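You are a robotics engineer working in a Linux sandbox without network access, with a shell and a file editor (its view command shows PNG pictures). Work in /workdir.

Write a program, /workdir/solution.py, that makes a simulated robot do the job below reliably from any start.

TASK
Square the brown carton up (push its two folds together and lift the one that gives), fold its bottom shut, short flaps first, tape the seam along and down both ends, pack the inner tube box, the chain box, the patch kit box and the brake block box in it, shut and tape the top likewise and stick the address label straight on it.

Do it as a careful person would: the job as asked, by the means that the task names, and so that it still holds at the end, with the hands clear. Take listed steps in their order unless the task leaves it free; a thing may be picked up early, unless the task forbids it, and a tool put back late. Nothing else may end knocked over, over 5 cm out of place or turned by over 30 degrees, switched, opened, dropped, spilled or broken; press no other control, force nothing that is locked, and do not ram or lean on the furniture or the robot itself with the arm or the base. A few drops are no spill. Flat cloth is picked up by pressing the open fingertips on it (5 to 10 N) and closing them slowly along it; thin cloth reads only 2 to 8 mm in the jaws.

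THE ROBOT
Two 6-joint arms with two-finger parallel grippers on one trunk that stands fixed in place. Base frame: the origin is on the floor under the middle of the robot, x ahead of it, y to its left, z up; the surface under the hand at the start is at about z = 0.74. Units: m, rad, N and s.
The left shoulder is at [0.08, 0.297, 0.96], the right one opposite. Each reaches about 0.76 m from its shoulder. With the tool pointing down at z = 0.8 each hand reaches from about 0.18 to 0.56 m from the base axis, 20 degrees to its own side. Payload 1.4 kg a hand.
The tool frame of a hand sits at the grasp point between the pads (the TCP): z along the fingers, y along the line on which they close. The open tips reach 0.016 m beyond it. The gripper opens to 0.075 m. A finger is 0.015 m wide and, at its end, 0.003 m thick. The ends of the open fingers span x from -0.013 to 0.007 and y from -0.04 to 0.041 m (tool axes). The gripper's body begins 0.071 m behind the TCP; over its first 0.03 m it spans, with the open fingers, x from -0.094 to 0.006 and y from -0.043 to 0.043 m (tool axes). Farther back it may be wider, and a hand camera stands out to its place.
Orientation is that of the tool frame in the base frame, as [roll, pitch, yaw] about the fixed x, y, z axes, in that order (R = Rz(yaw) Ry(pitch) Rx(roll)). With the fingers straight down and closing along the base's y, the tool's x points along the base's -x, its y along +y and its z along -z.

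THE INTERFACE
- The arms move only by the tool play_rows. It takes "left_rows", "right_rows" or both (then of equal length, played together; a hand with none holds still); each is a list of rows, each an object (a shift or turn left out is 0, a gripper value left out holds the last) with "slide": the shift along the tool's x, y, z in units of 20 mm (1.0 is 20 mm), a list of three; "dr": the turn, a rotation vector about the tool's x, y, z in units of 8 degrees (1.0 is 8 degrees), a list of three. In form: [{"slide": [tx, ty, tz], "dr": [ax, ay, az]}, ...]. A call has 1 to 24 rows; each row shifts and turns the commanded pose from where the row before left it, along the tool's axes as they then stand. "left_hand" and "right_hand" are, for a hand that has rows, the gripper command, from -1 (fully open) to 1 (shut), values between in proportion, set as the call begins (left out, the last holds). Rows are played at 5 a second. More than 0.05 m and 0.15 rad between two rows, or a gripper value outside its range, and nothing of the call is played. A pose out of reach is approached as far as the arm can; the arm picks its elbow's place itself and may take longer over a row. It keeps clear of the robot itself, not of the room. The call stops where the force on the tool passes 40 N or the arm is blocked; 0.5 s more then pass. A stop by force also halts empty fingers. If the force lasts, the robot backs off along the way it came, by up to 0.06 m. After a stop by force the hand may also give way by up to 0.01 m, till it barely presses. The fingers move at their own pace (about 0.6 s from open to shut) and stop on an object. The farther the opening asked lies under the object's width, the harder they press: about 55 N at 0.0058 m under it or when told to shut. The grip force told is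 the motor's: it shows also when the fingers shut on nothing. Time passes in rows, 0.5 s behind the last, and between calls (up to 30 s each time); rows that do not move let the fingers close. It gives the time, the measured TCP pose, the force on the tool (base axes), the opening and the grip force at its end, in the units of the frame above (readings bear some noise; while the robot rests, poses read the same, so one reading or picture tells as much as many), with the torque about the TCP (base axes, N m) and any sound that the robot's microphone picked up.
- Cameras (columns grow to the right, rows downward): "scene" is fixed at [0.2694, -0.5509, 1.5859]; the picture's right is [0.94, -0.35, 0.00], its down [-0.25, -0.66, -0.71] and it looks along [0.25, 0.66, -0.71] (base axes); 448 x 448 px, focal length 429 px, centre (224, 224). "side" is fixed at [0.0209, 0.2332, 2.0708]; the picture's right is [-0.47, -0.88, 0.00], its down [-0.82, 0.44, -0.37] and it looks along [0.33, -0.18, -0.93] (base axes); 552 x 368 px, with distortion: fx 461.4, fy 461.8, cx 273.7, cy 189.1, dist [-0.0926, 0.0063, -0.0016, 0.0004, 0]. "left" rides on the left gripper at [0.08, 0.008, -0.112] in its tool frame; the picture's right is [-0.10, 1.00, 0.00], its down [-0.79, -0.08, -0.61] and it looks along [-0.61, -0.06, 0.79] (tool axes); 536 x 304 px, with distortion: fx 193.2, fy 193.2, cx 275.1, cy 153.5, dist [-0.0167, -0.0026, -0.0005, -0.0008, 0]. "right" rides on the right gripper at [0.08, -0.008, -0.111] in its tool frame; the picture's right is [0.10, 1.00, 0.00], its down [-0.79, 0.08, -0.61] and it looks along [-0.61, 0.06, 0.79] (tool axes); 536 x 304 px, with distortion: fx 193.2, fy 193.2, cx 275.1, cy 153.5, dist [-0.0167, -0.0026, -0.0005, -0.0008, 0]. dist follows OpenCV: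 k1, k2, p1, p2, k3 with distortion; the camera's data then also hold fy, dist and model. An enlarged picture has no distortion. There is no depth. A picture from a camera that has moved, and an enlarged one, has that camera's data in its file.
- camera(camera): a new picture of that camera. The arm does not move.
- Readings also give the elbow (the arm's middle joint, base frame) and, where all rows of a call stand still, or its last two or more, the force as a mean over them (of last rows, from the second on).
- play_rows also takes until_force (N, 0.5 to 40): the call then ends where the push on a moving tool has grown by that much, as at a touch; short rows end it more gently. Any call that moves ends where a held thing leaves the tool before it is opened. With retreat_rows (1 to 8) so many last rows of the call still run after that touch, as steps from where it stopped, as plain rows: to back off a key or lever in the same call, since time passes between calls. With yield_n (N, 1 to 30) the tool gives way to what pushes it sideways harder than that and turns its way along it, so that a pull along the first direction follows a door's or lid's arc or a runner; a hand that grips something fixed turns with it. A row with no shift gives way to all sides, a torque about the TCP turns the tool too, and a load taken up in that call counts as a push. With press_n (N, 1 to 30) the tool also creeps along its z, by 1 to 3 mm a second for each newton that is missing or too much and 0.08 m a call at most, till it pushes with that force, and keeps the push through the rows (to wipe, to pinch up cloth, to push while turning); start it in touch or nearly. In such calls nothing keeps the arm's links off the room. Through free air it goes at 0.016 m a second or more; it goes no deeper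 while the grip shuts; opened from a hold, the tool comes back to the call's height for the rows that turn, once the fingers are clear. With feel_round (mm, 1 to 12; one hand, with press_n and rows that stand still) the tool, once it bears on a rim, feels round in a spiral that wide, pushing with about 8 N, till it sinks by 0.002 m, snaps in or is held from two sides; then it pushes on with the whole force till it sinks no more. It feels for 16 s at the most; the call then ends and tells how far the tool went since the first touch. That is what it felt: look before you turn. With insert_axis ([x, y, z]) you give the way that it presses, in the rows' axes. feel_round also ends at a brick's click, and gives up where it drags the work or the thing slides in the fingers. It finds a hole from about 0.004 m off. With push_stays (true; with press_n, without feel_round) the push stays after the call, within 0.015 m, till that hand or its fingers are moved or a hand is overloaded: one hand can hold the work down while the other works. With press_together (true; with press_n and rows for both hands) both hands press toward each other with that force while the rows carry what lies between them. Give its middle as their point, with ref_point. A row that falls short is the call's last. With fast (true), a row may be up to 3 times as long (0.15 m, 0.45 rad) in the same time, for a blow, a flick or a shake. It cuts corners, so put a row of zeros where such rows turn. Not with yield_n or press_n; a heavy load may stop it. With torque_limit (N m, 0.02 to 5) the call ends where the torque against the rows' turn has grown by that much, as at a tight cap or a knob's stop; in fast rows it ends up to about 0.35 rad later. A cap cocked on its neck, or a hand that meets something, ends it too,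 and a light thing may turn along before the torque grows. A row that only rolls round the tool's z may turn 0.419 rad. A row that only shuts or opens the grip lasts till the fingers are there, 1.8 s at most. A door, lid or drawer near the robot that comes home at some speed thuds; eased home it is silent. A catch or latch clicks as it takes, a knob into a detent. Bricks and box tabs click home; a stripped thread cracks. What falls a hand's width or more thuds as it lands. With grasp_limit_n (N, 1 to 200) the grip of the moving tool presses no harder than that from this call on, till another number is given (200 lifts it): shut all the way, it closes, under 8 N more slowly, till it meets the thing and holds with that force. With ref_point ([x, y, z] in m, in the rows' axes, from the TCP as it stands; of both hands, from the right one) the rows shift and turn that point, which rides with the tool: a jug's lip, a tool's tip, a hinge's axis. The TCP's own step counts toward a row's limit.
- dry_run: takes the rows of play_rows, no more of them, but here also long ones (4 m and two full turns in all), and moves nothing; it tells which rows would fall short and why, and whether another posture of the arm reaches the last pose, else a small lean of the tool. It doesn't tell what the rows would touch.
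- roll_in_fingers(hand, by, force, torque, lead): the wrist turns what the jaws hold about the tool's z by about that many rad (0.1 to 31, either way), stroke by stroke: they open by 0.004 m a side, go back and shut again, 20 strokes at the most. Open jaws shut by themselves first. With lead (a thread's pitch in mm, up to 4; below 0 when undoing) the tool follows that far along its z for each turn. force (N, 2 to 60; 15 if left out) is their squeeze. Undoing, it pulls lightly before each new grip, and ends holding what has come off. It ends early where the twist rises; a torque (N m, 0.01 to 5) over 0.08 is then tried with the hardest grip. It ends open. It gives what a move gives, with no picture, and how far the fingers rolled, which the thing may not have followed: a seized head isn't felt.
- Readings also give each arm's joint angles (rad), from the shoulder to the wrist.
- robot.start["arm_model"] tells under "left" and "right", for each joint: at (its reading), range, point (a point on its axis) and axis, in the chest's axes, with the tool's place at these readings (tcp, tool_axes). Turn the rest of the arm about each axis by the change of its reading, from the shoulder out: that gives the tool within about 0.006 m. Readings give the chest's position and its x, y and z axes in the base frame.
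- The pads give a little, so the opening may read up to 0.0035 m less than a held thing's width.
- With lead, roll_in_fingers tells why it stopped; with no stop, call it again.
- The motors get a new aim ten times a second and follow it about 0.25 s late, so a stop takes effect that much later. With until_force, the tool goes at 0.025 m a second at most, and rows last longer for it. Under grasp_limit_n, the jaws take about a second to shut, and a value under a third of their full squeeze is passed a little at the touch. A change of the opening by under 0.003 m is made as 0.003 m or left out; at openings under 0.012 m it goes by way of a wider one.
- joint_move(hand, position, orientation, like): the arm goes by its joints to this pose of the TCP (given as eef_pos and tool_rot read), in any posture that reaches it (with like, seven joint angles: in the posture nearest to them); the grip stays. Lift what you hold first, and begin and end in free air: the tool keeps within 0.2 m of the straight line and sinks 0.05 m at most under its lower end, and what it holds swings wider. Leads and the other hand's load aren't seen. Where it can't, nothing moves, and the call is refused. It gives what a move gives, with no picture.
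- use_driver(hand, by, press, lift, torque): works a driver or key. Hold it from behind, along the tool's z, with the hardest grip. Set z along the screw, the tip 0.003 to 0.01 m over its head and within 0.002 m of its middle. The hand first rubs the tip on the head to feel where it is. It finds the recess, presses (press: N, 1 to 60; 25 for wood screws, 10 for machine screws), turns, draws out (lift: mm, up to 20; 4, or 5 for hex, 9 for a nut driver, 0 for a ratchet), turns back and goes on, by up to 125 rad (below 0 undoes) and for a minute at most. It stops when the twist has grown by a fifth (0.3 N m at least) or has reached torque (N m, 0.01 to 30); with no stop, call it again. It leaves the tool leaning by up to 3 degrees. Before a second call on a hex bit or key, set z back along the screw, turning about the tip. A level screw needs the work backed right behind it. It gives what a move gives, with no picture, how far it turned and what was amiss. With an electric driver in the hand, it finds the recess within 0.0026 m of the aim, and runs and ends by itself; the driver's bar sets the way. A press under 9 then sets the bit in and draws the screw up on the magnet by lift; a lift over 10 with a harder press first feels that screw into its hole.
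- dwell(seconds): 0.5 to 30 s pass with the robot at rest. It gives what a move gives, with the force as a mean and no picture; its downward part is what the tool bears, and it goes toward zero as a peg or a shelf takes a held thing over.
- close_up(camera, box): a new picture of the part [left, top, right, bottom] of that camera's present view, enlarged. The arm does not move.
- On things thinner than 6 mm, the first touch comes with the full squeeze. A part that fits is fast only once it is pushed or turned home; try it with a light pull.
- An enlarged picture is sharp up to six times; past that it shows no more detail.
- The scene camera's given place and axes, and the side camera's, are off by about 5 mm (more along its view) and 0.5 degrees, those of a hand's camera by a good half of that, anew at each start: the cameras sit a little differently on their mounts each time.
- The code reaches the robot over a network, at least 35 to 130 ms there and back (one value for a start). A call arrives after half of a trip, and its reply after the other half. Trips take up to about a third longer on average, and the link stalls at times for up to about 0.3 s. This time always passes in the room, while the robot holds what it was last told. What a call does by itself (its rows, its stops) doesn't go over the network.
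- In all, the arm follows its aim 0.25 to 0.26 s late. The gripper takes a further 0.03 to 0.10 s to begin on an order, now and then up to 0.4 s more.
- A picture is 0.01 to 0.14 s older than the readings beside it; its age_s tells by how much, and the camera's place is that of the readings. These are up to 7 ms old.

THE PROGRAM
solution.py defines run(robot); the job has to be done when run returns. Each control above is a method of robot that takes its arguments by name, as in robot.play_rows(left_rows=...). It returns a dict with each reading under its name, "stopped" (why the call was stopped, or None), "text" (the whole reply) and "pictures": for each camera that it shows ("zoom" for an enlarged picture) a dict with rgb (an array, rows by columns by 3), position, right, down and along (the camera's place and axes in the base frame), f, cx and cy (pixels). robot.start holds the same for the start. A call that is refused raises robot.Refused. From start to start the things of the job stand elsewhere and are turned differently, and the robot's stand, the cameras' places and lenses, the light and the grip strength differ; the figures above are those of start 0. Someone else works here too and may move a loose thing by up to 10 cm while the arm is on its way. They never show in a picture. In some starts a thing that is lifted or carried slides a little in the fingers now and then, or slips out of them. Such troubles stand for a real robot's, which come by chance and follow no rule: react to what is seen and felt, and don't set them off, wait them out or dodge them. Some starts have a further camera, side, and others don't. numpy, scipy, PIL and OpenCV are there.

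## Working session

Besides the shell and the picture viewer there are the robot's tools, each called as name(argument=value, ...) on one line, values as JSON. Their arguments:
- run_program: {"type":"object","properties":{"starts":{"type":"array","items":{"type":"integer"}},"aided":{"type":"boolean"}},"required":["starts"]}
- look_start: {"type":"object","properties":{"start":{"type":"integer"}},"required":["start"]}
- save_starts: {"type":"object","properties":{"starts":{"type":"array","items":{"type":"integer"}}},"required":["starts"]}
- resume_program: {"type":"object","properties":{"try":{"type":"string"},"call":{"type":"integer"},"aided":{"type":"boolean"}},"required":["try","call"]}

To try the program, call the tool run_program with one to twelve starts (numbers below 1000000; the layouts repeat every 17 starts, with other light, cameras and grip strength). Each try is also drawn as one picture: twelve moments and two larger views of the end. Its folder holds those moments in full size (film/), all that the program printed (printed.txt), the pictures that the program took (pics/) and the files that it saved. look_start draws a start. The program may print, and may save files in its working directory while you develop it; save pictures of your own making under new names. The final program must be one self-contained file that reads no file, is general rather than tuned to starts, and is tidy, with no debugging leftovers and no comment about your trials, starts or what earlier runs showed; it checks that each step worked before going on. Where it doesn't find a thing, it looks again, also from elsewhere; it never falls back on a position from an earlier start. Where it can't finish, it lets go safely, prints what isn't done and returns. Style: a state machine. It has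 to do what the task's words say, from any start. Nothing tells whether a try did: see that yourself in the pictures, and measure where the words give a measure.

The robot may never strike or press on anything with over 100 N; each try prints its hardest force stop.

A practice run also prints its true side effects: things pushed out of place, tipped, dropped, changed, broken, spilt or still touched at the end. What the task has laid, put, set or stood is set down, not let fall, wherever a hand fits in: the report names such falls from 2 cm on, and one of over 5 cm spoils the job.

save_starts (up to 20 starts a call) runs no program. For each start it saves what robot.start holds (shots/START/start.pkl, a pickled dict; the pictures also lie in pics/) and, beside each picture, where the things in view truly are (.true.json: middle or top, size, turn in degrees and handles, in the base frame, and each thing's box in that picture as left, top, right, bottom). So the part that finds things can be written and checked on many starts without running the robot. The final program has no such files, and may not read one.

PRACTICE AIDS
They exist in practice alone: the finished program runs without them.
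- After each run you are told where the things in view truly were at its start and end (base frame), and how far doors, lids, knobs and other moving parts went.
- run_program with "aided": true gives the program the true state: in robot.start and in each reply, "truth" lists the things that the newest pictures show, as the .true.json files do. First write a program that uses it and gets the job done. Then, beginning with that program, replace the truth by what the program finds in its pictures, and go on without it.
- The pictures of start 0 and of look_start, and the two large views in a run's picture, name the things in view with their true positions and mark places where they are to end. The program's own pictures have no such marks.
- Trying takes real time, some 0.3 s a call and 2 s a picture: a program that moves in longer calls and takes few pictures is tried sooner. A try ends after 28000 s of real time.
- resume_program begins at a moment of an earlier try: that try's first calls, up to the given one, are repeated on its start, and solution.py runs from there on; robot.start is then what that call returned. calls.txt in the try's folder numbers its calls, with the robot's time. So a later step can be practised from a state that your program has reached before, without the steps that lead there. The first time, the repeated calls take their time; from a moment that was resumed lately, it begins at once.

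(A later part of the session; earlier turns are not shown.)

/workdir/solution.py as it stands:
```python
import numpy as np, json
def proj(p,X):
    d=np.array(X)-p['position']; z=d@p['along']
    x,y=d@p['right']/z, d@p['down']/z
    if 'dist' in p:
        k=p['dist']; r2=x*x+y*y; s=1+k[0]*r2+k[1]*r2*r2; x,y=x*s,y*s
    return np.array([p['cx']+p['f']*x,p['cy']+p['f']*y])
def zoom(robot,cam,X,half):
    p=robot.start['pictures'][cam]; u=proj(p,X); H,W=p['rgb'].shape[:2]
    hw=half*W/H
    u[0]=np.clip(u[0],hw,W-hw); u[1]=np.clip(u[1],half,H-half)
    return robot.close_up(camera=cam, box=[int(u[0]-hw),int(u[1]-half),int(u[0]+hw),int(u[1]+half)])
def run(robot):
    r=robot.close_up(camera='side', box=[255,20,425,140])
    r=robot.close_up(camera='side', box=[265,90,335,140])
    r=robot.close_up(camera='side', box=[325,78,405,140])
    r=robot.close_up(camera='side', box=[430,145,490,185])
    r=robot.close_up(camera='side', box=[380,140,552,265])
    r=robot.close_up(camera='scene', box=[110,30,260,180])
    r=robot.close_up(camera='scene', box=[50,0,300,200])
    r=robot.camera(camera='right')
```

View /workdir/view/a.png

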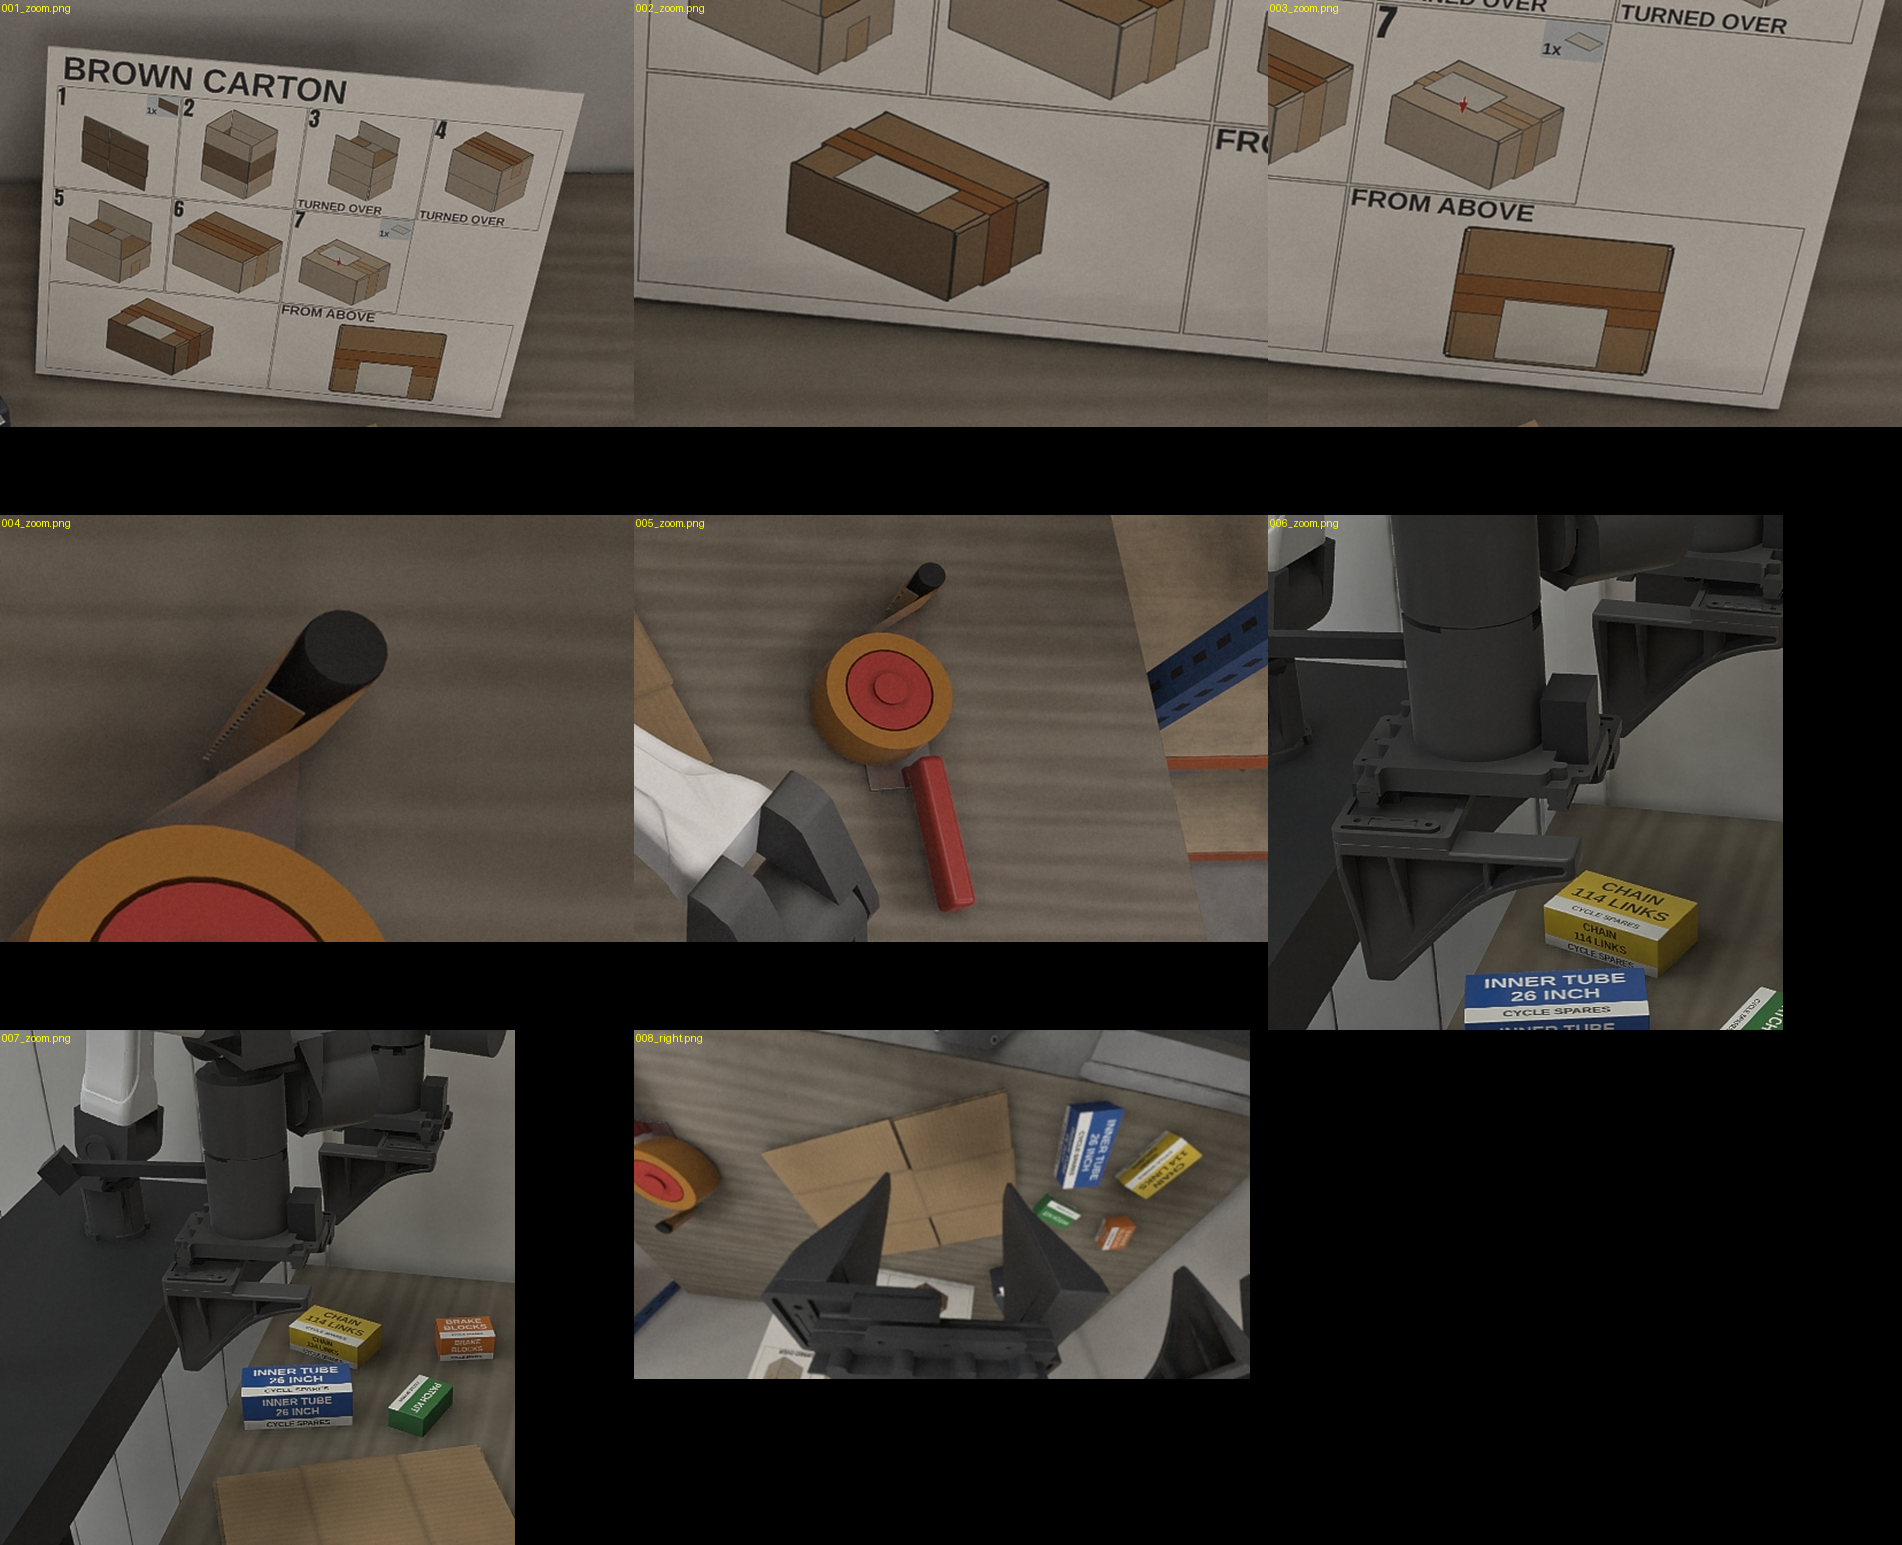

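```bash
mkdir -p /workdir/src /workdir/exp; cd /workdir
cat > exp/base0.py <<'E'
import numpy as np, json, pickle, time
from scipy.spatial.transform import Rotation as Rot
np.set_printoptions(precision=4, suppress=True, linewidth=160)
D=np.pi/180
def rv(v): return Rot.from_rotvec(np.asarray(v,float)).as_matrix()
def logR(R): return Rot.from_matrix(R).as_rotvec()
def Rz(a): return rv([0,0,a])
def Ry(a): return rv([0,a,0])
def Rx(a): return rv([a,0,0])
def unit(v): v=np.asarray(v,float); return v/np.linalg.norm(v)
def V(*a): return np.array(a,float)
DOWN=np.diag([-1.,1,-1])
def frame(z,x):
    z=unit(z); x=unit(np.asarray(x,float)-z*(z@np.asarray(x,float))); return np.c_[x,np.cross(z,x),z]
LO=V(-2.58,-1.536,0.035,-1.536,-1.536,-2.059); HI=V(2.58,2.059,3.054,1.536,1.536,2.059)
def ik(hand,p,R):
    """returns q (yaw,sh,el,pitch,side,roll), margin (rad; <0 unreachable), points"""
    b=V(0.06,0.3 if hand=='left' else -0.3,0.96)
    W=p-0.044*R[:,0]-0.1662*R[:,2]
    d=W-b; q1=np.arctan2(d[1],d[0]); e=V(np.cos(q1),np.sin(q1),0); n=V(-e[1],e[0],0)
    z=R[:,2]; q5=np.arcsin(np.clip(z@n,-1,1))
    th=np.arctan2(z@e,z[2])
    if th<-0.5: th+=2*np.pi
    l4=e*np.sin(th)+V(0,0,np.cos(th))
    x0=np.cross(n,l4); q6=np.arctan2(np.cross(x0,R[:,0])@z,x0@R[:,0])
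    J4=W-0.0741*l4; r=(J4-b)@e-0.02; h=J4[2]-0.96; L=np.hypot(r,h)
    c=(L*L-0.264**2-0.2523**2)/(2*0.264*0.2523); over=max(0,c-0.995)
    a=np.arccos(np.clip(c,-1,1)); q3=a+0.2402
    q2=np.arctan2(r,h)-np.arctan2(0.2523*np.sin(a),0.264+0.2523*np.cos(a))
    q=V(q1,q2,q3,th-q2-q3,q5,q6)
    m=min((q-LO).min(),(HI-q).min(),a-0.1-over*3)
    S=b+0.02*e; E=S+0.264*(e*np.sin(q2)+V(0,0,np.cos(q2)))
    return q,m,(S,E,J4,W)
class Bot:
    def __init__(s,robot):
        s.r=robot; s.last=robot.start; s.truth={}; s.n=0; s.note(robot.start)
        s.cmd={h:s.pose(h) for h in('left','right')}
        s.cams={c:p for c,p in robot.start.get('pictures',{}).items() if c in('scene','side')}
    def note(s,r):
        if 'left_eef_pos' in r: s.last=r
        for t in r.get('truth') or []: s.truth[t['name']]=t
        return r
    def pose(s,h): return V(*s.last[h+'_eef_pos']),Rot.from_euler('xyz',s.last[h+'_tool_rot']).as_matrix()
    def call(s,name,**k):
        s.n+=1; r=s.note(getattr(s.r,name)(**k))
        known=('time_s','left_','right_','chest','left joints','right joints')
        ex=[l for l in r['text'].split('\n') if l and not l.startswith(known) and 'times; it has' not in l]
        if ex or r['stopped']: print('   #%d'%s.n,r['stopped'],ex)
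        return r
    def path(s,h,wps,step,astep):
        p,R=s.cmd[h]; segs=[]
        for p1,R1 in wps:
            p1=p if p1 is None else np.asarray(p1,float); R1=R if R1 is None else R1
            w=logR(R.T@R1); segs.append((p,R,p1,w,max(1,int(np.ceil(max(np.linalg.norm(p1-p)/step,np.linalg.norm(w)/astep)-1e-6))))); p,R=p1,R1
        return segs
    def go(s,left=None,right=None,step=0.03,astep=0.13,lg=None,rg=None,hold=0,**kw):
        W={h:(w if isinstance(w,list) else [w]) for h,w in(('left',left),('right',right)) if w is not None}
        for h,g in(('left',lg),('right',rg)):
            if g is not None and h not in W: W[h]=[(None,None)]
        N=max(len(w) for w in W.values())
        segs={h:s.path(h,w+[(None,None)]*(N-len(w)),step,astep) for h,w in W.items()}
        P={h:[] for h in W}
        for i in range(N):
            n=max(segs[h][i][4] for h in W)
            for h in W:
                p,R,p1,w,_=segs[h][i]
                P[h]+=[(p+(p1-p)*k/n,R@rv(w*k/n)) for k in range(1,n+1)]
        for h in W: P[h]+=[P[h][-1]]*hold
        n=len(P[h])
        for i in range(0,n,24):
            a=dict(kw)
            for h in W:
                rows=[];p,R=s.cmd[h]
                for p1,R1 in P[h][i:i+24]:
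                    rows.append({'slide':(R.T@(p1-p)/0.02).tolist(),'dr':(logR(R.T@R1)/(8*D)).tolist()}); p,R=p1,R1
                s.cmd[h]=(p,R); a[h+'_rows']=rows
                g=lg if h=='left' else rg
                if g is not None: a[h+'_hand']=float(np.clip(1-2*g/0.075,-1,1))
            r=s.call('play_rows',**a)
            if r['stopped']:
                for h in W: s.cmd[h]=s.pose(h)
                break
        return r
    def show(s,tag='',hands=('left','right')):
        for h in hands:
            p,R=s.pose(h); c,C=s.cmd[h]
            print('#%d'%s.n,tag,h[0],'p',p,'err mm',np.round((p-c)*1e3,1),'deg',np.round(logR(R@C.T)/D,1),'F',s.last[h+'_force'],'w',s.last[h+'_gripper_width'],s.last[h+'_finger_force'])
    def cam(s,c):
        r=s.call('camera',camera=c); s.cams[c]=r['pictures'][c]; return r['pictures'][c]
    def zoom(s,c,X,size):
        if c not in s.cams or c in('left','right'): s.cam(c)
        p=s.cams[c]; u=proj(p,X); H,W=p['rgb'].shape[:2]
        half=min(H/2,size/2*p['f']/((V(*X)-p['position'])@p['along'])); hw=half*W/H
        u[0]=np.clip(u[0],hw,W-hw); u[1]=np.clip(u[1],half,H-half)
        return s.call('close_up',camera=c, box=[int(u[0]-hw),int(u[1]-half),int(u[0]+hw),int(u[1]+half)])['pictures']['zoom']
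    def carton(s,tag=''):
        t=s.truth; c=t.get('brown carton',{})
        print('#%d'%s.n,tag,'carton',c.get('centre'),c.get('yaw'),c.get('tilt'),{n[13:].replace(' flap','').replace('bottom','B').replace('top','T'):v['now'] for n,v in t.items() if 'now' in v})
def proj(p,X):
    d=np.array(X,float)-p['position']; z=d@p['along']
    x,y=d@p['right']/z, d@p['down']/z
    if 'dist' in p:
        k=p['dist']; r2=x*x+y*y; s=1+k[0]*r2+k[1]*r2*r2; x,y=x*s,y*s
    return np.stack([p['cx']+p['f']*x,p['cy']+p['f']*y],-1)
E
cat > tools/mk.sh <<'E'
#!/bin/bash
cd /workdir; cat exp/base0.py "$@" > solution.py; python3 -m py_compile solution.py
E
chmod +x tools/mk.sh
cat > tools/last.sh <<'E'
#!/bin/bash
ls -d /workdir/runs/* | sort -V | tail -${1:-1} | head -1
E
chmod +x tools/last.sh
cat > exp/e1.py <<'E'
def run(robot):
    b=Bot(robot); t0=time.time()
    for h in('left','right'): print(ik(h,*b.pose(h))[0], b.last[h+'_joint angles'])
    b.go(left=(V(.35,.3,.95),DOWN),right=(V(.4,-.2,.9),DOWN)); b.show('a')
    print(len(b.last.get('truth') or []))
    b.go(left=(None,None),right=(None,None)); b.show('still')
    b.go(left=(None,None),right=(None,None)); b.show('still')
    b.cam('right'); b.cam('left')
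    b.zoom('scene',V(.44,-.2,.98),.3)
    b.go(right=(V(.45,-.2,.85),DOWN)); b.show('b',['right'])
    b.cam('right')
    b.go(right=(V(.4,-.2,.9),DOWN)); b.show('a',['right'])
    b.cam('right')
    al=b.cams['scene']['position']; P=V(.45,-.2,.92); v=unit(P+V(-.03,0,.05)-al)
    # side view: tool y along the view
    z=unit(np.cross(v,[0,0,1])); R=np.c_[np.cross(v,z),v,z]
    print(ik('right',P,R)[:2])
    b.go(right=(P,R)); b.show('side',['right']); print(ik('right',*b.pose('right'))[0], b.last['right_joint angles'])
    b.zoom('scene',P-0.09*z,.3); pickle.dump(b.pose('right'),open('side.pkl','wb'))
    R=frame(z,v); print(ik('right',P,R)[:2])
    b.go(right=(P,R)); b.show('front',['right'])
    b.zoom('scene',P-0.09*z,.3); pickle.dump(b.pose('right'),open('front.pkl','wb'))
    b.go(rg=0,hold=3)
    b.zoom('scene',P-0.05*z,.18)
    b.cam('right')
    b.go(right=(V(.4,-.42,.85),DOWN)); b.show('over table',['right'])
    b.go(right=(V(.4,-.42,.775),DOWN)); b.show('over table',['right'])
    for z in np.arange(.77,.735,-.005):
        b.go(right=(V(.4,-.42,z),DOWN),hold=1); b.show('z %.3f'%z,['right'])
    b.zoom('scene',V(.4,-.42,.76),.16)
    b.go(right=(V(.4,-.42,.79),DOWN)); b.show('up',['right'])
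    r=b.go(right=(V(.4,-.42,.72),DOWN),until_force=4,step=.005); b.show('touch',['right']); print(r['text'])
    b.go(right=(V(.4,-.42,.79),DOWN)); b.show('up',['right'])
    print(time.time()-t0)
E
tools/mk.sh exp/e1.py
```

```text
(no output)
```

run_program(starts=[3], aided=true)

```text
start 3: the program ran to its end; ended at 33 s after 31 calls; force stops 0; side effects: none; picture: runs/004_start3/film.png
truly, at the start (base frame, m): brown carton middle [0.45, -0.09, 0.742], turned -90.0 degrees; inner tube box middle [0.461, 0.283, 0.761], turned -176.0 degrees; brown carton inside top [0.405, -0.09, 0.823], turned -90.0 degrees; chain box middle [0.363, 0.169, 0.755], turned -29.0 degrees; patch kit box middle [0.5, 0.062, 0.752], turned 15.0 degrees; brake block box middle [0.51, 0.15, 0.755], turned -72.0 degrees; address label middle [0.625, 0.14, 0.815], turned -90.0 degrees; brown carton left bottom flap middle [0.363, -0.06, 0.748], turned to 0.0 degrees (shut 90.0, open 0.0); brown carton front bottom flap middle [0.359, -0.09, 0.742], turned to 0.0 degrees (shut 90.0, open 0.0); brown carton left wall middle [0.45, -0.06, 0.748], turned to 2.0 degrees (shut 90.0, open 0.0); brown carton back bottom flap middle [0.359, -0.25, 0.751], turned to 0.0 degrees (shut 90.0, open 0.0); brown carton right bottom flap middle [0.363, -0.28, 0.745], turned to -0.0 degrees (shut 90.0, open 0.0); brown carton back wall middle [0.45, -0.25, 0.751], turned to 178.0 degrees (shut 90.0, open 0.0); brown carton right wall middle [0.45, -0.28, 0.745], turned to 2.0 degrees (shut 90.0, open 0.0); brown carton left top flap middle [0.537, -0.06, 0.748], turned to 0.0 degrees (shut 90.0, open 0.0); brown carton front top flap middle [0.541, -0.09, 0.742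], turned to 0.0 degrees (shut 90.0, open 0.0)
truly, at the end (base frame, m): brown carton middle [0.45, -0.09, 0.742], turned -90.0 degrees; inner tube box middle [0.461, 0.283, 0.761], turned -176.0 degrees; brown carton inside top [0.405, -0.09, 0.823], turned -90.0 degrees; chain box middle [0.363, 0.169, 0.755], turned -29.0 degrees; patch kit box middle [0.5, 0.062, 0.752], turned 15.0 degrees; brake block box middle [0.51, 0.15, 0.755], turned -72.0 degrees; address label middle [0.625, 0.14, 0.815], turned -90.0 degrees; red tape gun middle [0.499, -0.483, 0.769], turned 5.0 degrees; brown carton right bottom flap middle [0.363, -0.28, 0.745], turned to -0.0 degrees (shut 90.0, open 0.0); brown carton right wall middle [0.45, -0.28, 0.745], turned to 2.0 degrees (shut 90.0, open 0.0); brown carton back bottom flap middle [0.359, -0.25, 0.751], turned to 0.0 degrees (shut 90.0, open 0.0); brown carton back wall middle [0.45, -0.25, 0.751], turned to 178.0 degrees (shut 90.0, open 0.0); brown carton back top flap middle [0.541, -0.25, 0.751], turned to 0.0 degrees (shut 90.0, open 0.0); brown carton front bottom flap middle [0.359, -0.09, 0.742], turned to 0.0 degrees (shut 90.0, open 0.0); brown carton front top flap middle [0.541, -0.09, 0.742], turned to 0.0 degrees (shut 90.0, open 0.0); brown carton left bottom flap middle [0.363, -0.06, 0.748], turned to 0.0 degrees (shut 90.0, open 0.0)
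truly, parts that move: brown carton left bottom flap turns from 90 (shut) to 0 (open) degrees: 0 at the start, 0 to 0 on the way, 0 at the end; brown carton front bottom flap turns from 90 (shut) to 0 (open) degrees: 0 at the start, 0 to 0 on the way, 0 at the end; brown carton left wall turns from 90 (shut) to 0 (open) degrees: 2 at the start, 2 to 2 on the way, 2 at the end; brown carton back bottom flap turns from 90 (shut) to 0 (open) degrees: 0 at the start, 0 to 0 on the way, 0 at the end; brown carton right bottom flap turns from 90 (shut) to 0 (open) degrees: -0 at the start, -0 to -0 on the way, -0 at the end; brown carton back wall turns from 90 (shut) to 0 (open) degrees: 178 at the start, 178 to 178 on the way, 178 at the end; brown carton right wall turns from 90 (shut) to 0 (open) degrees: 2 at the start, 2 to 2 on the way, 2 at the end; brown carton left top flap turns from 90 (shut) to 0 (open) degrees: 0 at the start, 0 to 0 on the way, 0 at the end
ad)']
#13 front r p [ 0.4498 -0.2001  0.9189] err mm [-0.2 -0.1 -1.1] deg [-10.6   5.6  -0.5] F [1.1, 1.2, -2.0] w 0.075 0.1
   #17 None ['taken']
#18 over table r p [ 0.4004 -0.4247  0.8934] err mm [ 0.4 -4.7 43.4] deg [-9.   3.2 -0.8] F [-6.3, 2.8, -0.3] w 0.0 37.0
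#19 over table r p [ 0.3872 -0.4359  0.8226] err mm [-12.8 -15.9  47.6] deg [-8.6  5.4 -0.6] F [0.2, 0.9, 2.9] w 0.0 37.2
#20 z 0.770 r p [ 0.3898 -0.438   0.8172] err mm [-10.2 -18.   47.2] deg [-8.8  4.6 -0.5] F [-1.1, 0.4, 2.2] w 0.0 37.7
#21 z 0.765 r p [ 0.3888 -0.4381  0.8111] err mm [-11.2 -18.1  46.1] deg [-8.8  4.8 -0.5] F [0.4, -0.3, 1.1] w 0.0 37.1
#22 z 0.760 r p [ 0.3895 -0.4396  0.8069] err mm [-10.5 -19.6  46.9] deg [-8.8  4.6 -0.4] F [-0.5, 1.0, 2.3] w 0.0 37.3
#23 z 0.755 r p [ 0.3897 -0.4405  0.8023] err mm [-10.3 -20.5  47.3] deg [-8.8  4.6 -0.4] F [-0.6, 0.8, 2.3] w 0.0 37.2
#24 z 0.750 r p [ 0.3889 -0.4408  0.7974] err mm [-11.1 -20.8  47.4] deg [-8.8  4.6 -0.4] F [-0.6, 0.7, 3.0] w 0.0 37.0
#25 z 0.745 r p [ 0.3878 -0.4412  0.7929] err mm [-12.2 -21.2  47.9] deg [-8.8  4.6 -0.4] F [-1.2, 0.3, 2.2] w 0.0 37.0
#26 z 0.740 r p [ 0.3874 -0.4431  0.7876] err mm [-12.6 -23.1  47.6] deg [-8.8  4.6 -0.4] F [-0.4, 0.4, 2.1] w 0.0 37.6
#27 z 0.735 r p [ 0.3868 -0.4439  0.7814] err mm [-13.2 -23.9  46.4] deg [-8.8  4.6 -0.4] F [0.3, 1.2, 1.9] w 0.0 37.3
#29 up r p [ 0.3946 -0.4376  0.8298] err mm [ -5.4 -17.6  39.8] deg [-9.   3.8  0.3] F [-0.3, -1.0, -2.6] w 0.0 37.0
#30 touch r p [ 0.3859 -0.4464  0.7682] err mm [-14.1 -26.4  48.2] deg [-8.9  4.7 -0.4] F [-1.0, 0.7, 2.2] w 0.0 37.5
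time_s: 31.5
left_eef_pos: [0.3484, 0.2985, 0.9512]
left_tool_rot: [3.141, -0.007, -3.136]
left_force: [4.5, 0.7, 1.9]
left_wrist_torque: [-0.04, 0.0, 0.05]
left_gripper_width: 0.075
left_finger_force: 0.1
left_joint angles: [0.003, 0.243, 0.0, 1.669, 1.237, 1.571, 0.009]
left_elbow: [0.143, 0.2997, 1.2159]
right_eef_pos: [0.3859, -0.4464, 0.7682]
right_tool_rot: [-2.986, -0.082, 3.128]
right_force: [-1.0, 0.7, 2.2]
right_wrist_torque: [0.05, 0.02, -0.02]
right_gripper_width: 0.0
right_finger_force: 37.5
right_joint angles: [-0.307, 0.757, 0.0, 1.688, 0.73, 1.744, -0.295]
right_elbow: [0.252, -0.361, 1.1522]
right joints allow a turn about the tool's z of: [2.443, -1.745]
chest position: [-0.0, 0.0001, 0.96]
chest axes: [[1.0, 0.0, 0.0], [0.0, 1.0, 0.0], [0.0, 0.0, 1.0]]
#31 up r p [ 0.3951 -0.4393  0.8296] err mm [ -4.9 -19.3  39.6] deg [-9.2  4.   0.4] F [0.8, -0.2, -3.5] w 0.0 37.2
27.01523780822754
```

```bash
cd /workdir; L=$(tools/last.sh); cat $L/printed.txt; ls $L $L/pics/*.png
```

```text
[-0.332   0.3061  1.5665  1.2619 -0.0056 -0.3234] [0.332, 0.307, 0.0, 1.566, 1.262, 1.566, 0.325]
[0.5841 0.3507 1.5062 1.2756 0.0067 0.5756] [0.585, 0.351, 0.0, 1.506, 1.276, 1.564, 0.576]
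#1 a l p [0.3483 0.2978 0.9512] err mm [-1.7 -2.2  1.2] deg [0.  0.5 0.9] F [5.6, -0.7, 1.1] w 0.075 0.1
#1 a r p [ 0.3967 -0.1984  0.9001] err mm [-3.3  1.6  0.1] deg [ 0.1  0.4 -0.9] F [-5.9, -2.4, -0.8] w 0.075 0.0
16
#2 still l p [0.3482 0.2985 0.9512] err mm [-1.8 -1.5  1.2] deg [0.  0.5 0.3] F [5.4, -0.9, 1.6] w 0.075 0.1
#2 still r p [ 0.3973 -0.199   0.9002] err mm [-2.7  1.   0.2] deg [ 0.1  0.3 -0.4] F [-5.9, -1.6, -1.2] w 0.075 0.0
#3 still l p [0.3482 0.2985 0.9512] err mm [-1.8 -1.5  1.2] deg [0.  0.5 0.3] F [4.9, -0.1, 1.7] w 0.075 0.1
#3 still r p [ 0.3973 -0.199   0.9002] err mm [-2.7  1.   0.2] deg [ 0.1  0.3 -0.4] F [-6.4, -1.4, -0.7] w 0.075 0.0
   #4 None ['taken']
   #5 None ['taken']
#7 b r p [ 0.447  -0.1993  0.8514] err mm [-3.   0.7  1.4] deg [-0.   0.2 -0.5] F [-6.4, -0.1, -0.6] w 0.075 0.1
   #8 None ['taken']
#9 a r p [ 0.4023 -0.1995  0.8982] err mm [ 2.3  0.5 -1.8] deg [ 0.2 -0.3  0.5] F [5.8, 1.4, 0.3] w 0.075 0.1
   #10 None ['taken']
(array([ 0.6476,  0.4962,  2.5314, -1.4568, -1.0252, -0.631 ]), np.float64(0.07923018272084792))
#11 side r p [ 0.4486 -0.1992  0.9109] err mm [-1.4  0.8 -9.1] deg [-0.   2.5  0.3] F [0.5, -1.3, 4.3] w 0.075 0.0
[ 0.6479  0.4817  2.5314 -1.3637 -1.0183 -0.5808] [0.648, 0.483, 0.0, 2.531, -1.365, 2.59, -0.581]
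(array([ 0.523 ,  0.4751,  2.74  , -1.6443, -0.9006,  0.9398]), np.float64(-0.1082858129651243))
   #13 None ['right hand out of reach, approached as far as the arm can: row 12 (row 12: joint 4 at its end (1 is at the shoulder); short by 0.002 m and 0.07 rad)']
#13 front r p [ 0.4498 -0.2001  0.9189] err mm [-0.2 -0.1 -1.1] deg [-10.6   5.6  -0.5] F [1.1, 1.2, -2.0] w 0.075 0.1
   #17 None ['taken']
#18 over table r p [ 0.4004 -0.4247  0.8934] err mm [ 0.4 -4.7 43.4] deg [-9.   3.2 -0.8] F [-6.3, 2.8, -0.3] w 0.0 37.0
#19 over table r p [ 0.3872 -0.4359  0.8226] err mm [-12.8 -15.9  47.6] deg [-8.6  5.4 -0.6] F [0.2, 0.9, 2.9] w 0.0 37.2
#20 z 0.770 r p [ 0.3898 -0.438   0.8172] err mm [-10.2 -18.   47.2] deg [-8.8  4.6 -0.5] F [-1.1, 0.4, 2.2] w 0.0 37.7
#21 z 0.765 r p [ 0.3888 -0.4381  0.8111] err mm [-11.2 -18.1  46.1] deg [-8.8  4.8 -0.5] F [0.4, -0.3, 1.1] w 0.0 37.1
#22 z 0.760 r p [ 0.3895 -0.4396  0.8069] err mm [-10.5 -19.6  46.9] deg [-8.8  4.6 -0.4] F [-0.5, 1.0, 2.3] w 0.0 37.3
#23 z 0.755 r p [ 0.3897 -0.4405  0.8023] err mm [-10.3 -20.5  47.3] deg [-8.8  4.6 -0.4] F [-0.6, 0.8, 2.3] w 0.0 37.2
#24 z 0.750 r p [ 0.3889 -0.4408  0.7974] err mm [-11.1 -20.8  47.4] deg [-8.8  4.6 -0.4] F [-0.6, 0.7, 3.0] w 0.0 37.0
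#25 z 0.745 r p [ 0.3878 -0.4412  0.7929] err mm [-12.2 -21.2  47.9] deg [-8.8  4.6 -0.4] F [-1.2, 0.3, 2.2] w 0.0 37.0
#26 z 0.740 r p [ 0.3874 -0.4431  0.7876] err mm [-12.6 -23.1  47.6] deg [-8.8  4.6 -0.4] F [-0.4, 0.4, 2.1] w 0.0 37.6
#27 z 0.735 r p [ 0.3868 -0.4439  0.7814] err mm [-13.2 -23.9  46.4] deg [-8.8  4.6 -0.4] F [0.3, 1.2, 1.9] w 0.0 37.3
#29 up r p [ 0.3946 -0.4376  0.8298] err mm [ -5.4 -17.6  39.8] deg [-9.   3.8  0.3] F [-0.3, -1.0, -2.6] w 0.0 37.0
#30 touch r p [ 0.3859 -0.4464  0.7682] err mm [-14.1 -26.4  48.2] deg [-8.9  4.7 -0.4] F [-1.0, 0.7, 2.2] w 0.0 37.5
time_s: 31.5
left_eef_pos: [0.3484, 0.2985, 0.9512]
left_tool_rot: [3.141, -0.007, -3.136]
left_force: [4.5, 0.7, 1.9]
left_wrist_torque: [-0.04, 0.0, 0.05]
left_gripper_width: 0.075
left_finger_force: 0.1
left_joint angles: [0.003, 0.243, 0.0, 1.669, 1.237, 1.571, 0.009]
left_elbow: [0.143, 0.2997, 1.2159]
right_eef_pos: [0.3859, -0.4464, 0.7682]
right_tool_rot: [-2.986, -0.082, 3.128]
right_force: [-1.0, 0.7, 2.2]
right_wrist_torque: [0.05, 0.02, -0.02]
right_gripper_width: 0.0
right_finger_force: 37.5
right_joint angles: [-0.307, 0.757, 0.0, 1.688, 0.73, 1.744, -0.295]
right_elbow: [0.252, -0.361, 1.1522]
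right joints allow a turn about the tool's z of: [2.443, -1.745]
chest position: [-0.0, 0.0001, 0.96]
chest axes: [[1.0, 0.0, 0.0], [0.0, 1.0, 0.0], [0.0, 0.0, 1.0]]
#31 up r p [ 0.3951 -0.4393  0.8296] err mm [ -4.9 -19.3  39.6] deg [-9.2  4.   0.4] F [0.8, -0.2, -3.5] w 0.0 37.2
27.01523780822754
/workdir/runs/004_start3/pics/000_left.png
/workdir/runs/004_start3/pics/000_right.png
/workdir/runs/004_start3/pics/000_scene.png
/workdir/runs/004_start3/pics/000_side.png
/workdir/runs/004_start3/pics/004_right.png
/workdir/runs/004_start3/pics/005_left.png
/workdir/runs/004_start3/pics/006_zoom.png
/workdir/runs/004_start3/pics/008_right.png
/workdir/runs/004_start3/pics/011_right.png
/workdir/runs/004_start3/pics/013_zoom.png
/workdir/runs/004_start3/pics/016_zoom.png
/workdir/runs/004_start3/pics/018_zoom.png
/workdir/runs/004_start3/pics/019_right.png
/workdir/runs/004_start3/pics/032_zoom.png

/workdir/runs/004_start3:
calls.txt
film
film.png
front.pkl
pics
printed.txt
side.pkl
solution.py
```

```bash
cd /workdir; L=$(tools/last.sh); cat > /tmp/g.py <<E
import sys; sys.path.insert(0,'exp')
from base0 import *
import cv2
L='$L'
def load(n):
    p={k:(np.array(v) if isinstance(v,list) else v) for k,v in json.load(open(f'{L}/pics/{n}.json')).items()}
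    p['rgb']=cv2.imread(f'{L}/pics/{n}.png'); return p
outs=[]
for n,pk,ax,off in(('013_zoom','side',0,-0.04),('016_zoom','front',1,0.0),('018_zoom','front',1,0)):
    p=load(n); P,R=pickle.load(open(f'{L}/{pk}.pkl','rb'))
    a=np.linspace(-.13,.11,720); z=np.linspace(-.2,.03,690)
    A,Z=np.meshgrid(a,z)
    X=P+A[...,None]*R[:,ax]+Z[...,None]*R[:,2]+off*R[:,1-ax]
    u=proj(p,X).astype(np.float32)
    im=cv2.remap(p['rgb'],u[...,0],u[...,1],cv2.INTER_CUBIC)
    im=(255*(im/255.)**0.6).astype(np.uint8)
    for v in np.arange(-.12,.11,.02):
        c=int((v+.13)*3000); cv2.line(im,(c,0),(c,690),(0,255,255) if abs(v)<1e-6 else (0,160,0),1)
    for v in np.arange(-.2,.03,.02):
        c=int((v+.2)*3000); cv2.line(im,(0,c),(720,c),(0,255,255) if abs(v)<1e-6 else (0,160,0),1)
    outs.append(im)
cv2.imwrite('view/a.png',np.hstack(outs))
E
python3 /tmp/g.py
```

```text
(no output)
```

View /workdir/view/a.png

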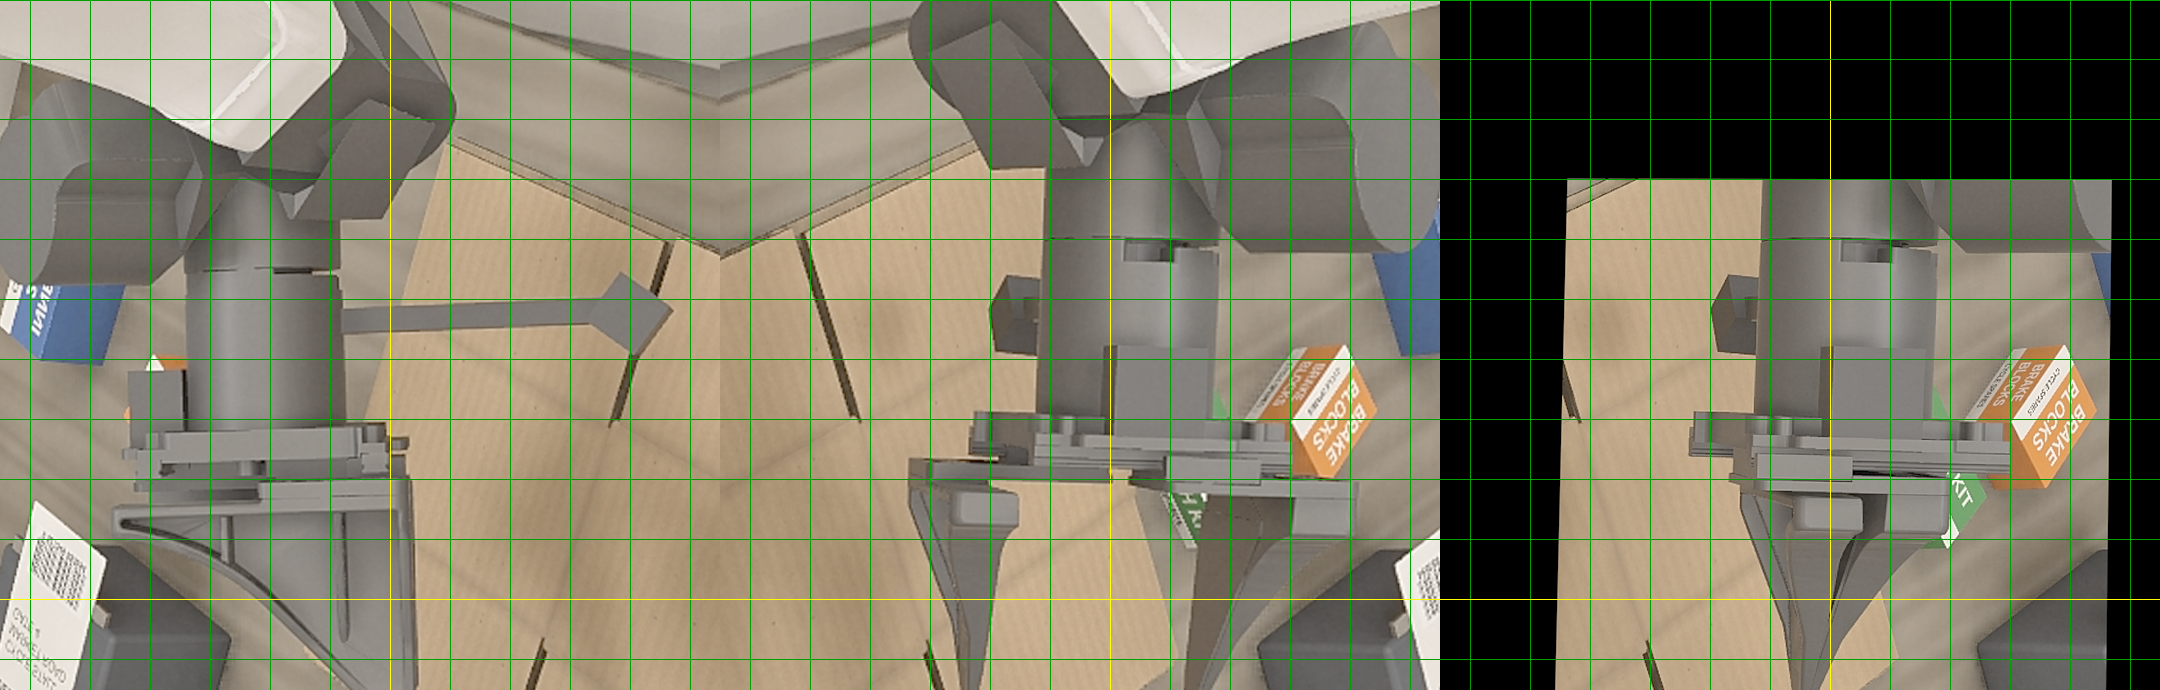

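```bash
cd /workdir
cat >> exp/base0.py <<'E'
def jm(b,h,p,R):
    r=b.call('joint_move',hand=h,position=[float(x) for x in p],orientation=Rot.from_matrix(R).as_euler('xyz').tolist()); b.cmd[h]=(V(*p),R); return r
E
sed -i "s/and 'times; it has' not in l\]/and 'times; it has' not in l and l!='taken']/" exp/base0.py
cat > exp/e2.py <<'E'
def run(robot):
    b=Bot(robot); rng=np.random.default_rng(0)
    t=b.truth['brown carton left wall']; ax=V(*t['axis']); C=V(*t['pivot'])+0.03*np.cross([0,0,1],ax)
    park={'left':(V(.25,.5,.98),Rz(.8)@DOWN),'right':(V(.25,-.5,.98),Rz(-.8)@DOWN)}
    data=[]
    for h,o in(('right','left'),('left','right')):
        jm(b,o,*park[o]); b.show('park',[o])
        ps=[]
        while len(ps)<30:
            d=unit(rng.normal(size=3)*[.5,.5,.2]+[0.2,0,-.7]); cam=C-d*rng.uniform(.27,.45)
            R=frame(d,[-1,0,-.5])@Rz(rng.uniform(-1.6,1.6))@Ry(17*D); p=cam-R@V(.08,0,-.111)
            q,m,pts=ik(h,p,R)
            if m>.1 and p[2]>.86 and cam[2]>.88 and .22<p[0]<.58 and cam[0]>.2 and .2<pts[3][0]<.55 and abs(pts[3][1])<.42 and abs(q[0])<1.1: ps.append((p,R,q))
        q=ik(h,*b.cmd[h])[0]
        while ps:
            i=np.argmin([np.abs(x[2]-q).max() for x in ps]); p,R,q=ps.pop(i)
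            try: jm(b,h,p,R)
            except robot.Refused as e: print(e); continue
            r=b.call('dwell',seconds=.5)
            if len(ps)%6==0: b.show('',[h])
            data.append((h,b.cam(h),{k:v for k,v in r.items() if k.startswith(h)},(p,R)))
    jm(b,'left',*park['left']); jm(b,'right',V(.2,-.55,1.0),Rz(-1.)@DOWN)
    z=[b.zoom(c,C,.5) for c in('scene','side')]
    pickle.dump((data,z,b.truth,robot.start['arm_model']),open('cal.pkl','wb'))
E
tools/mk.sh exp/e2.py
```

```text
(no output)
```

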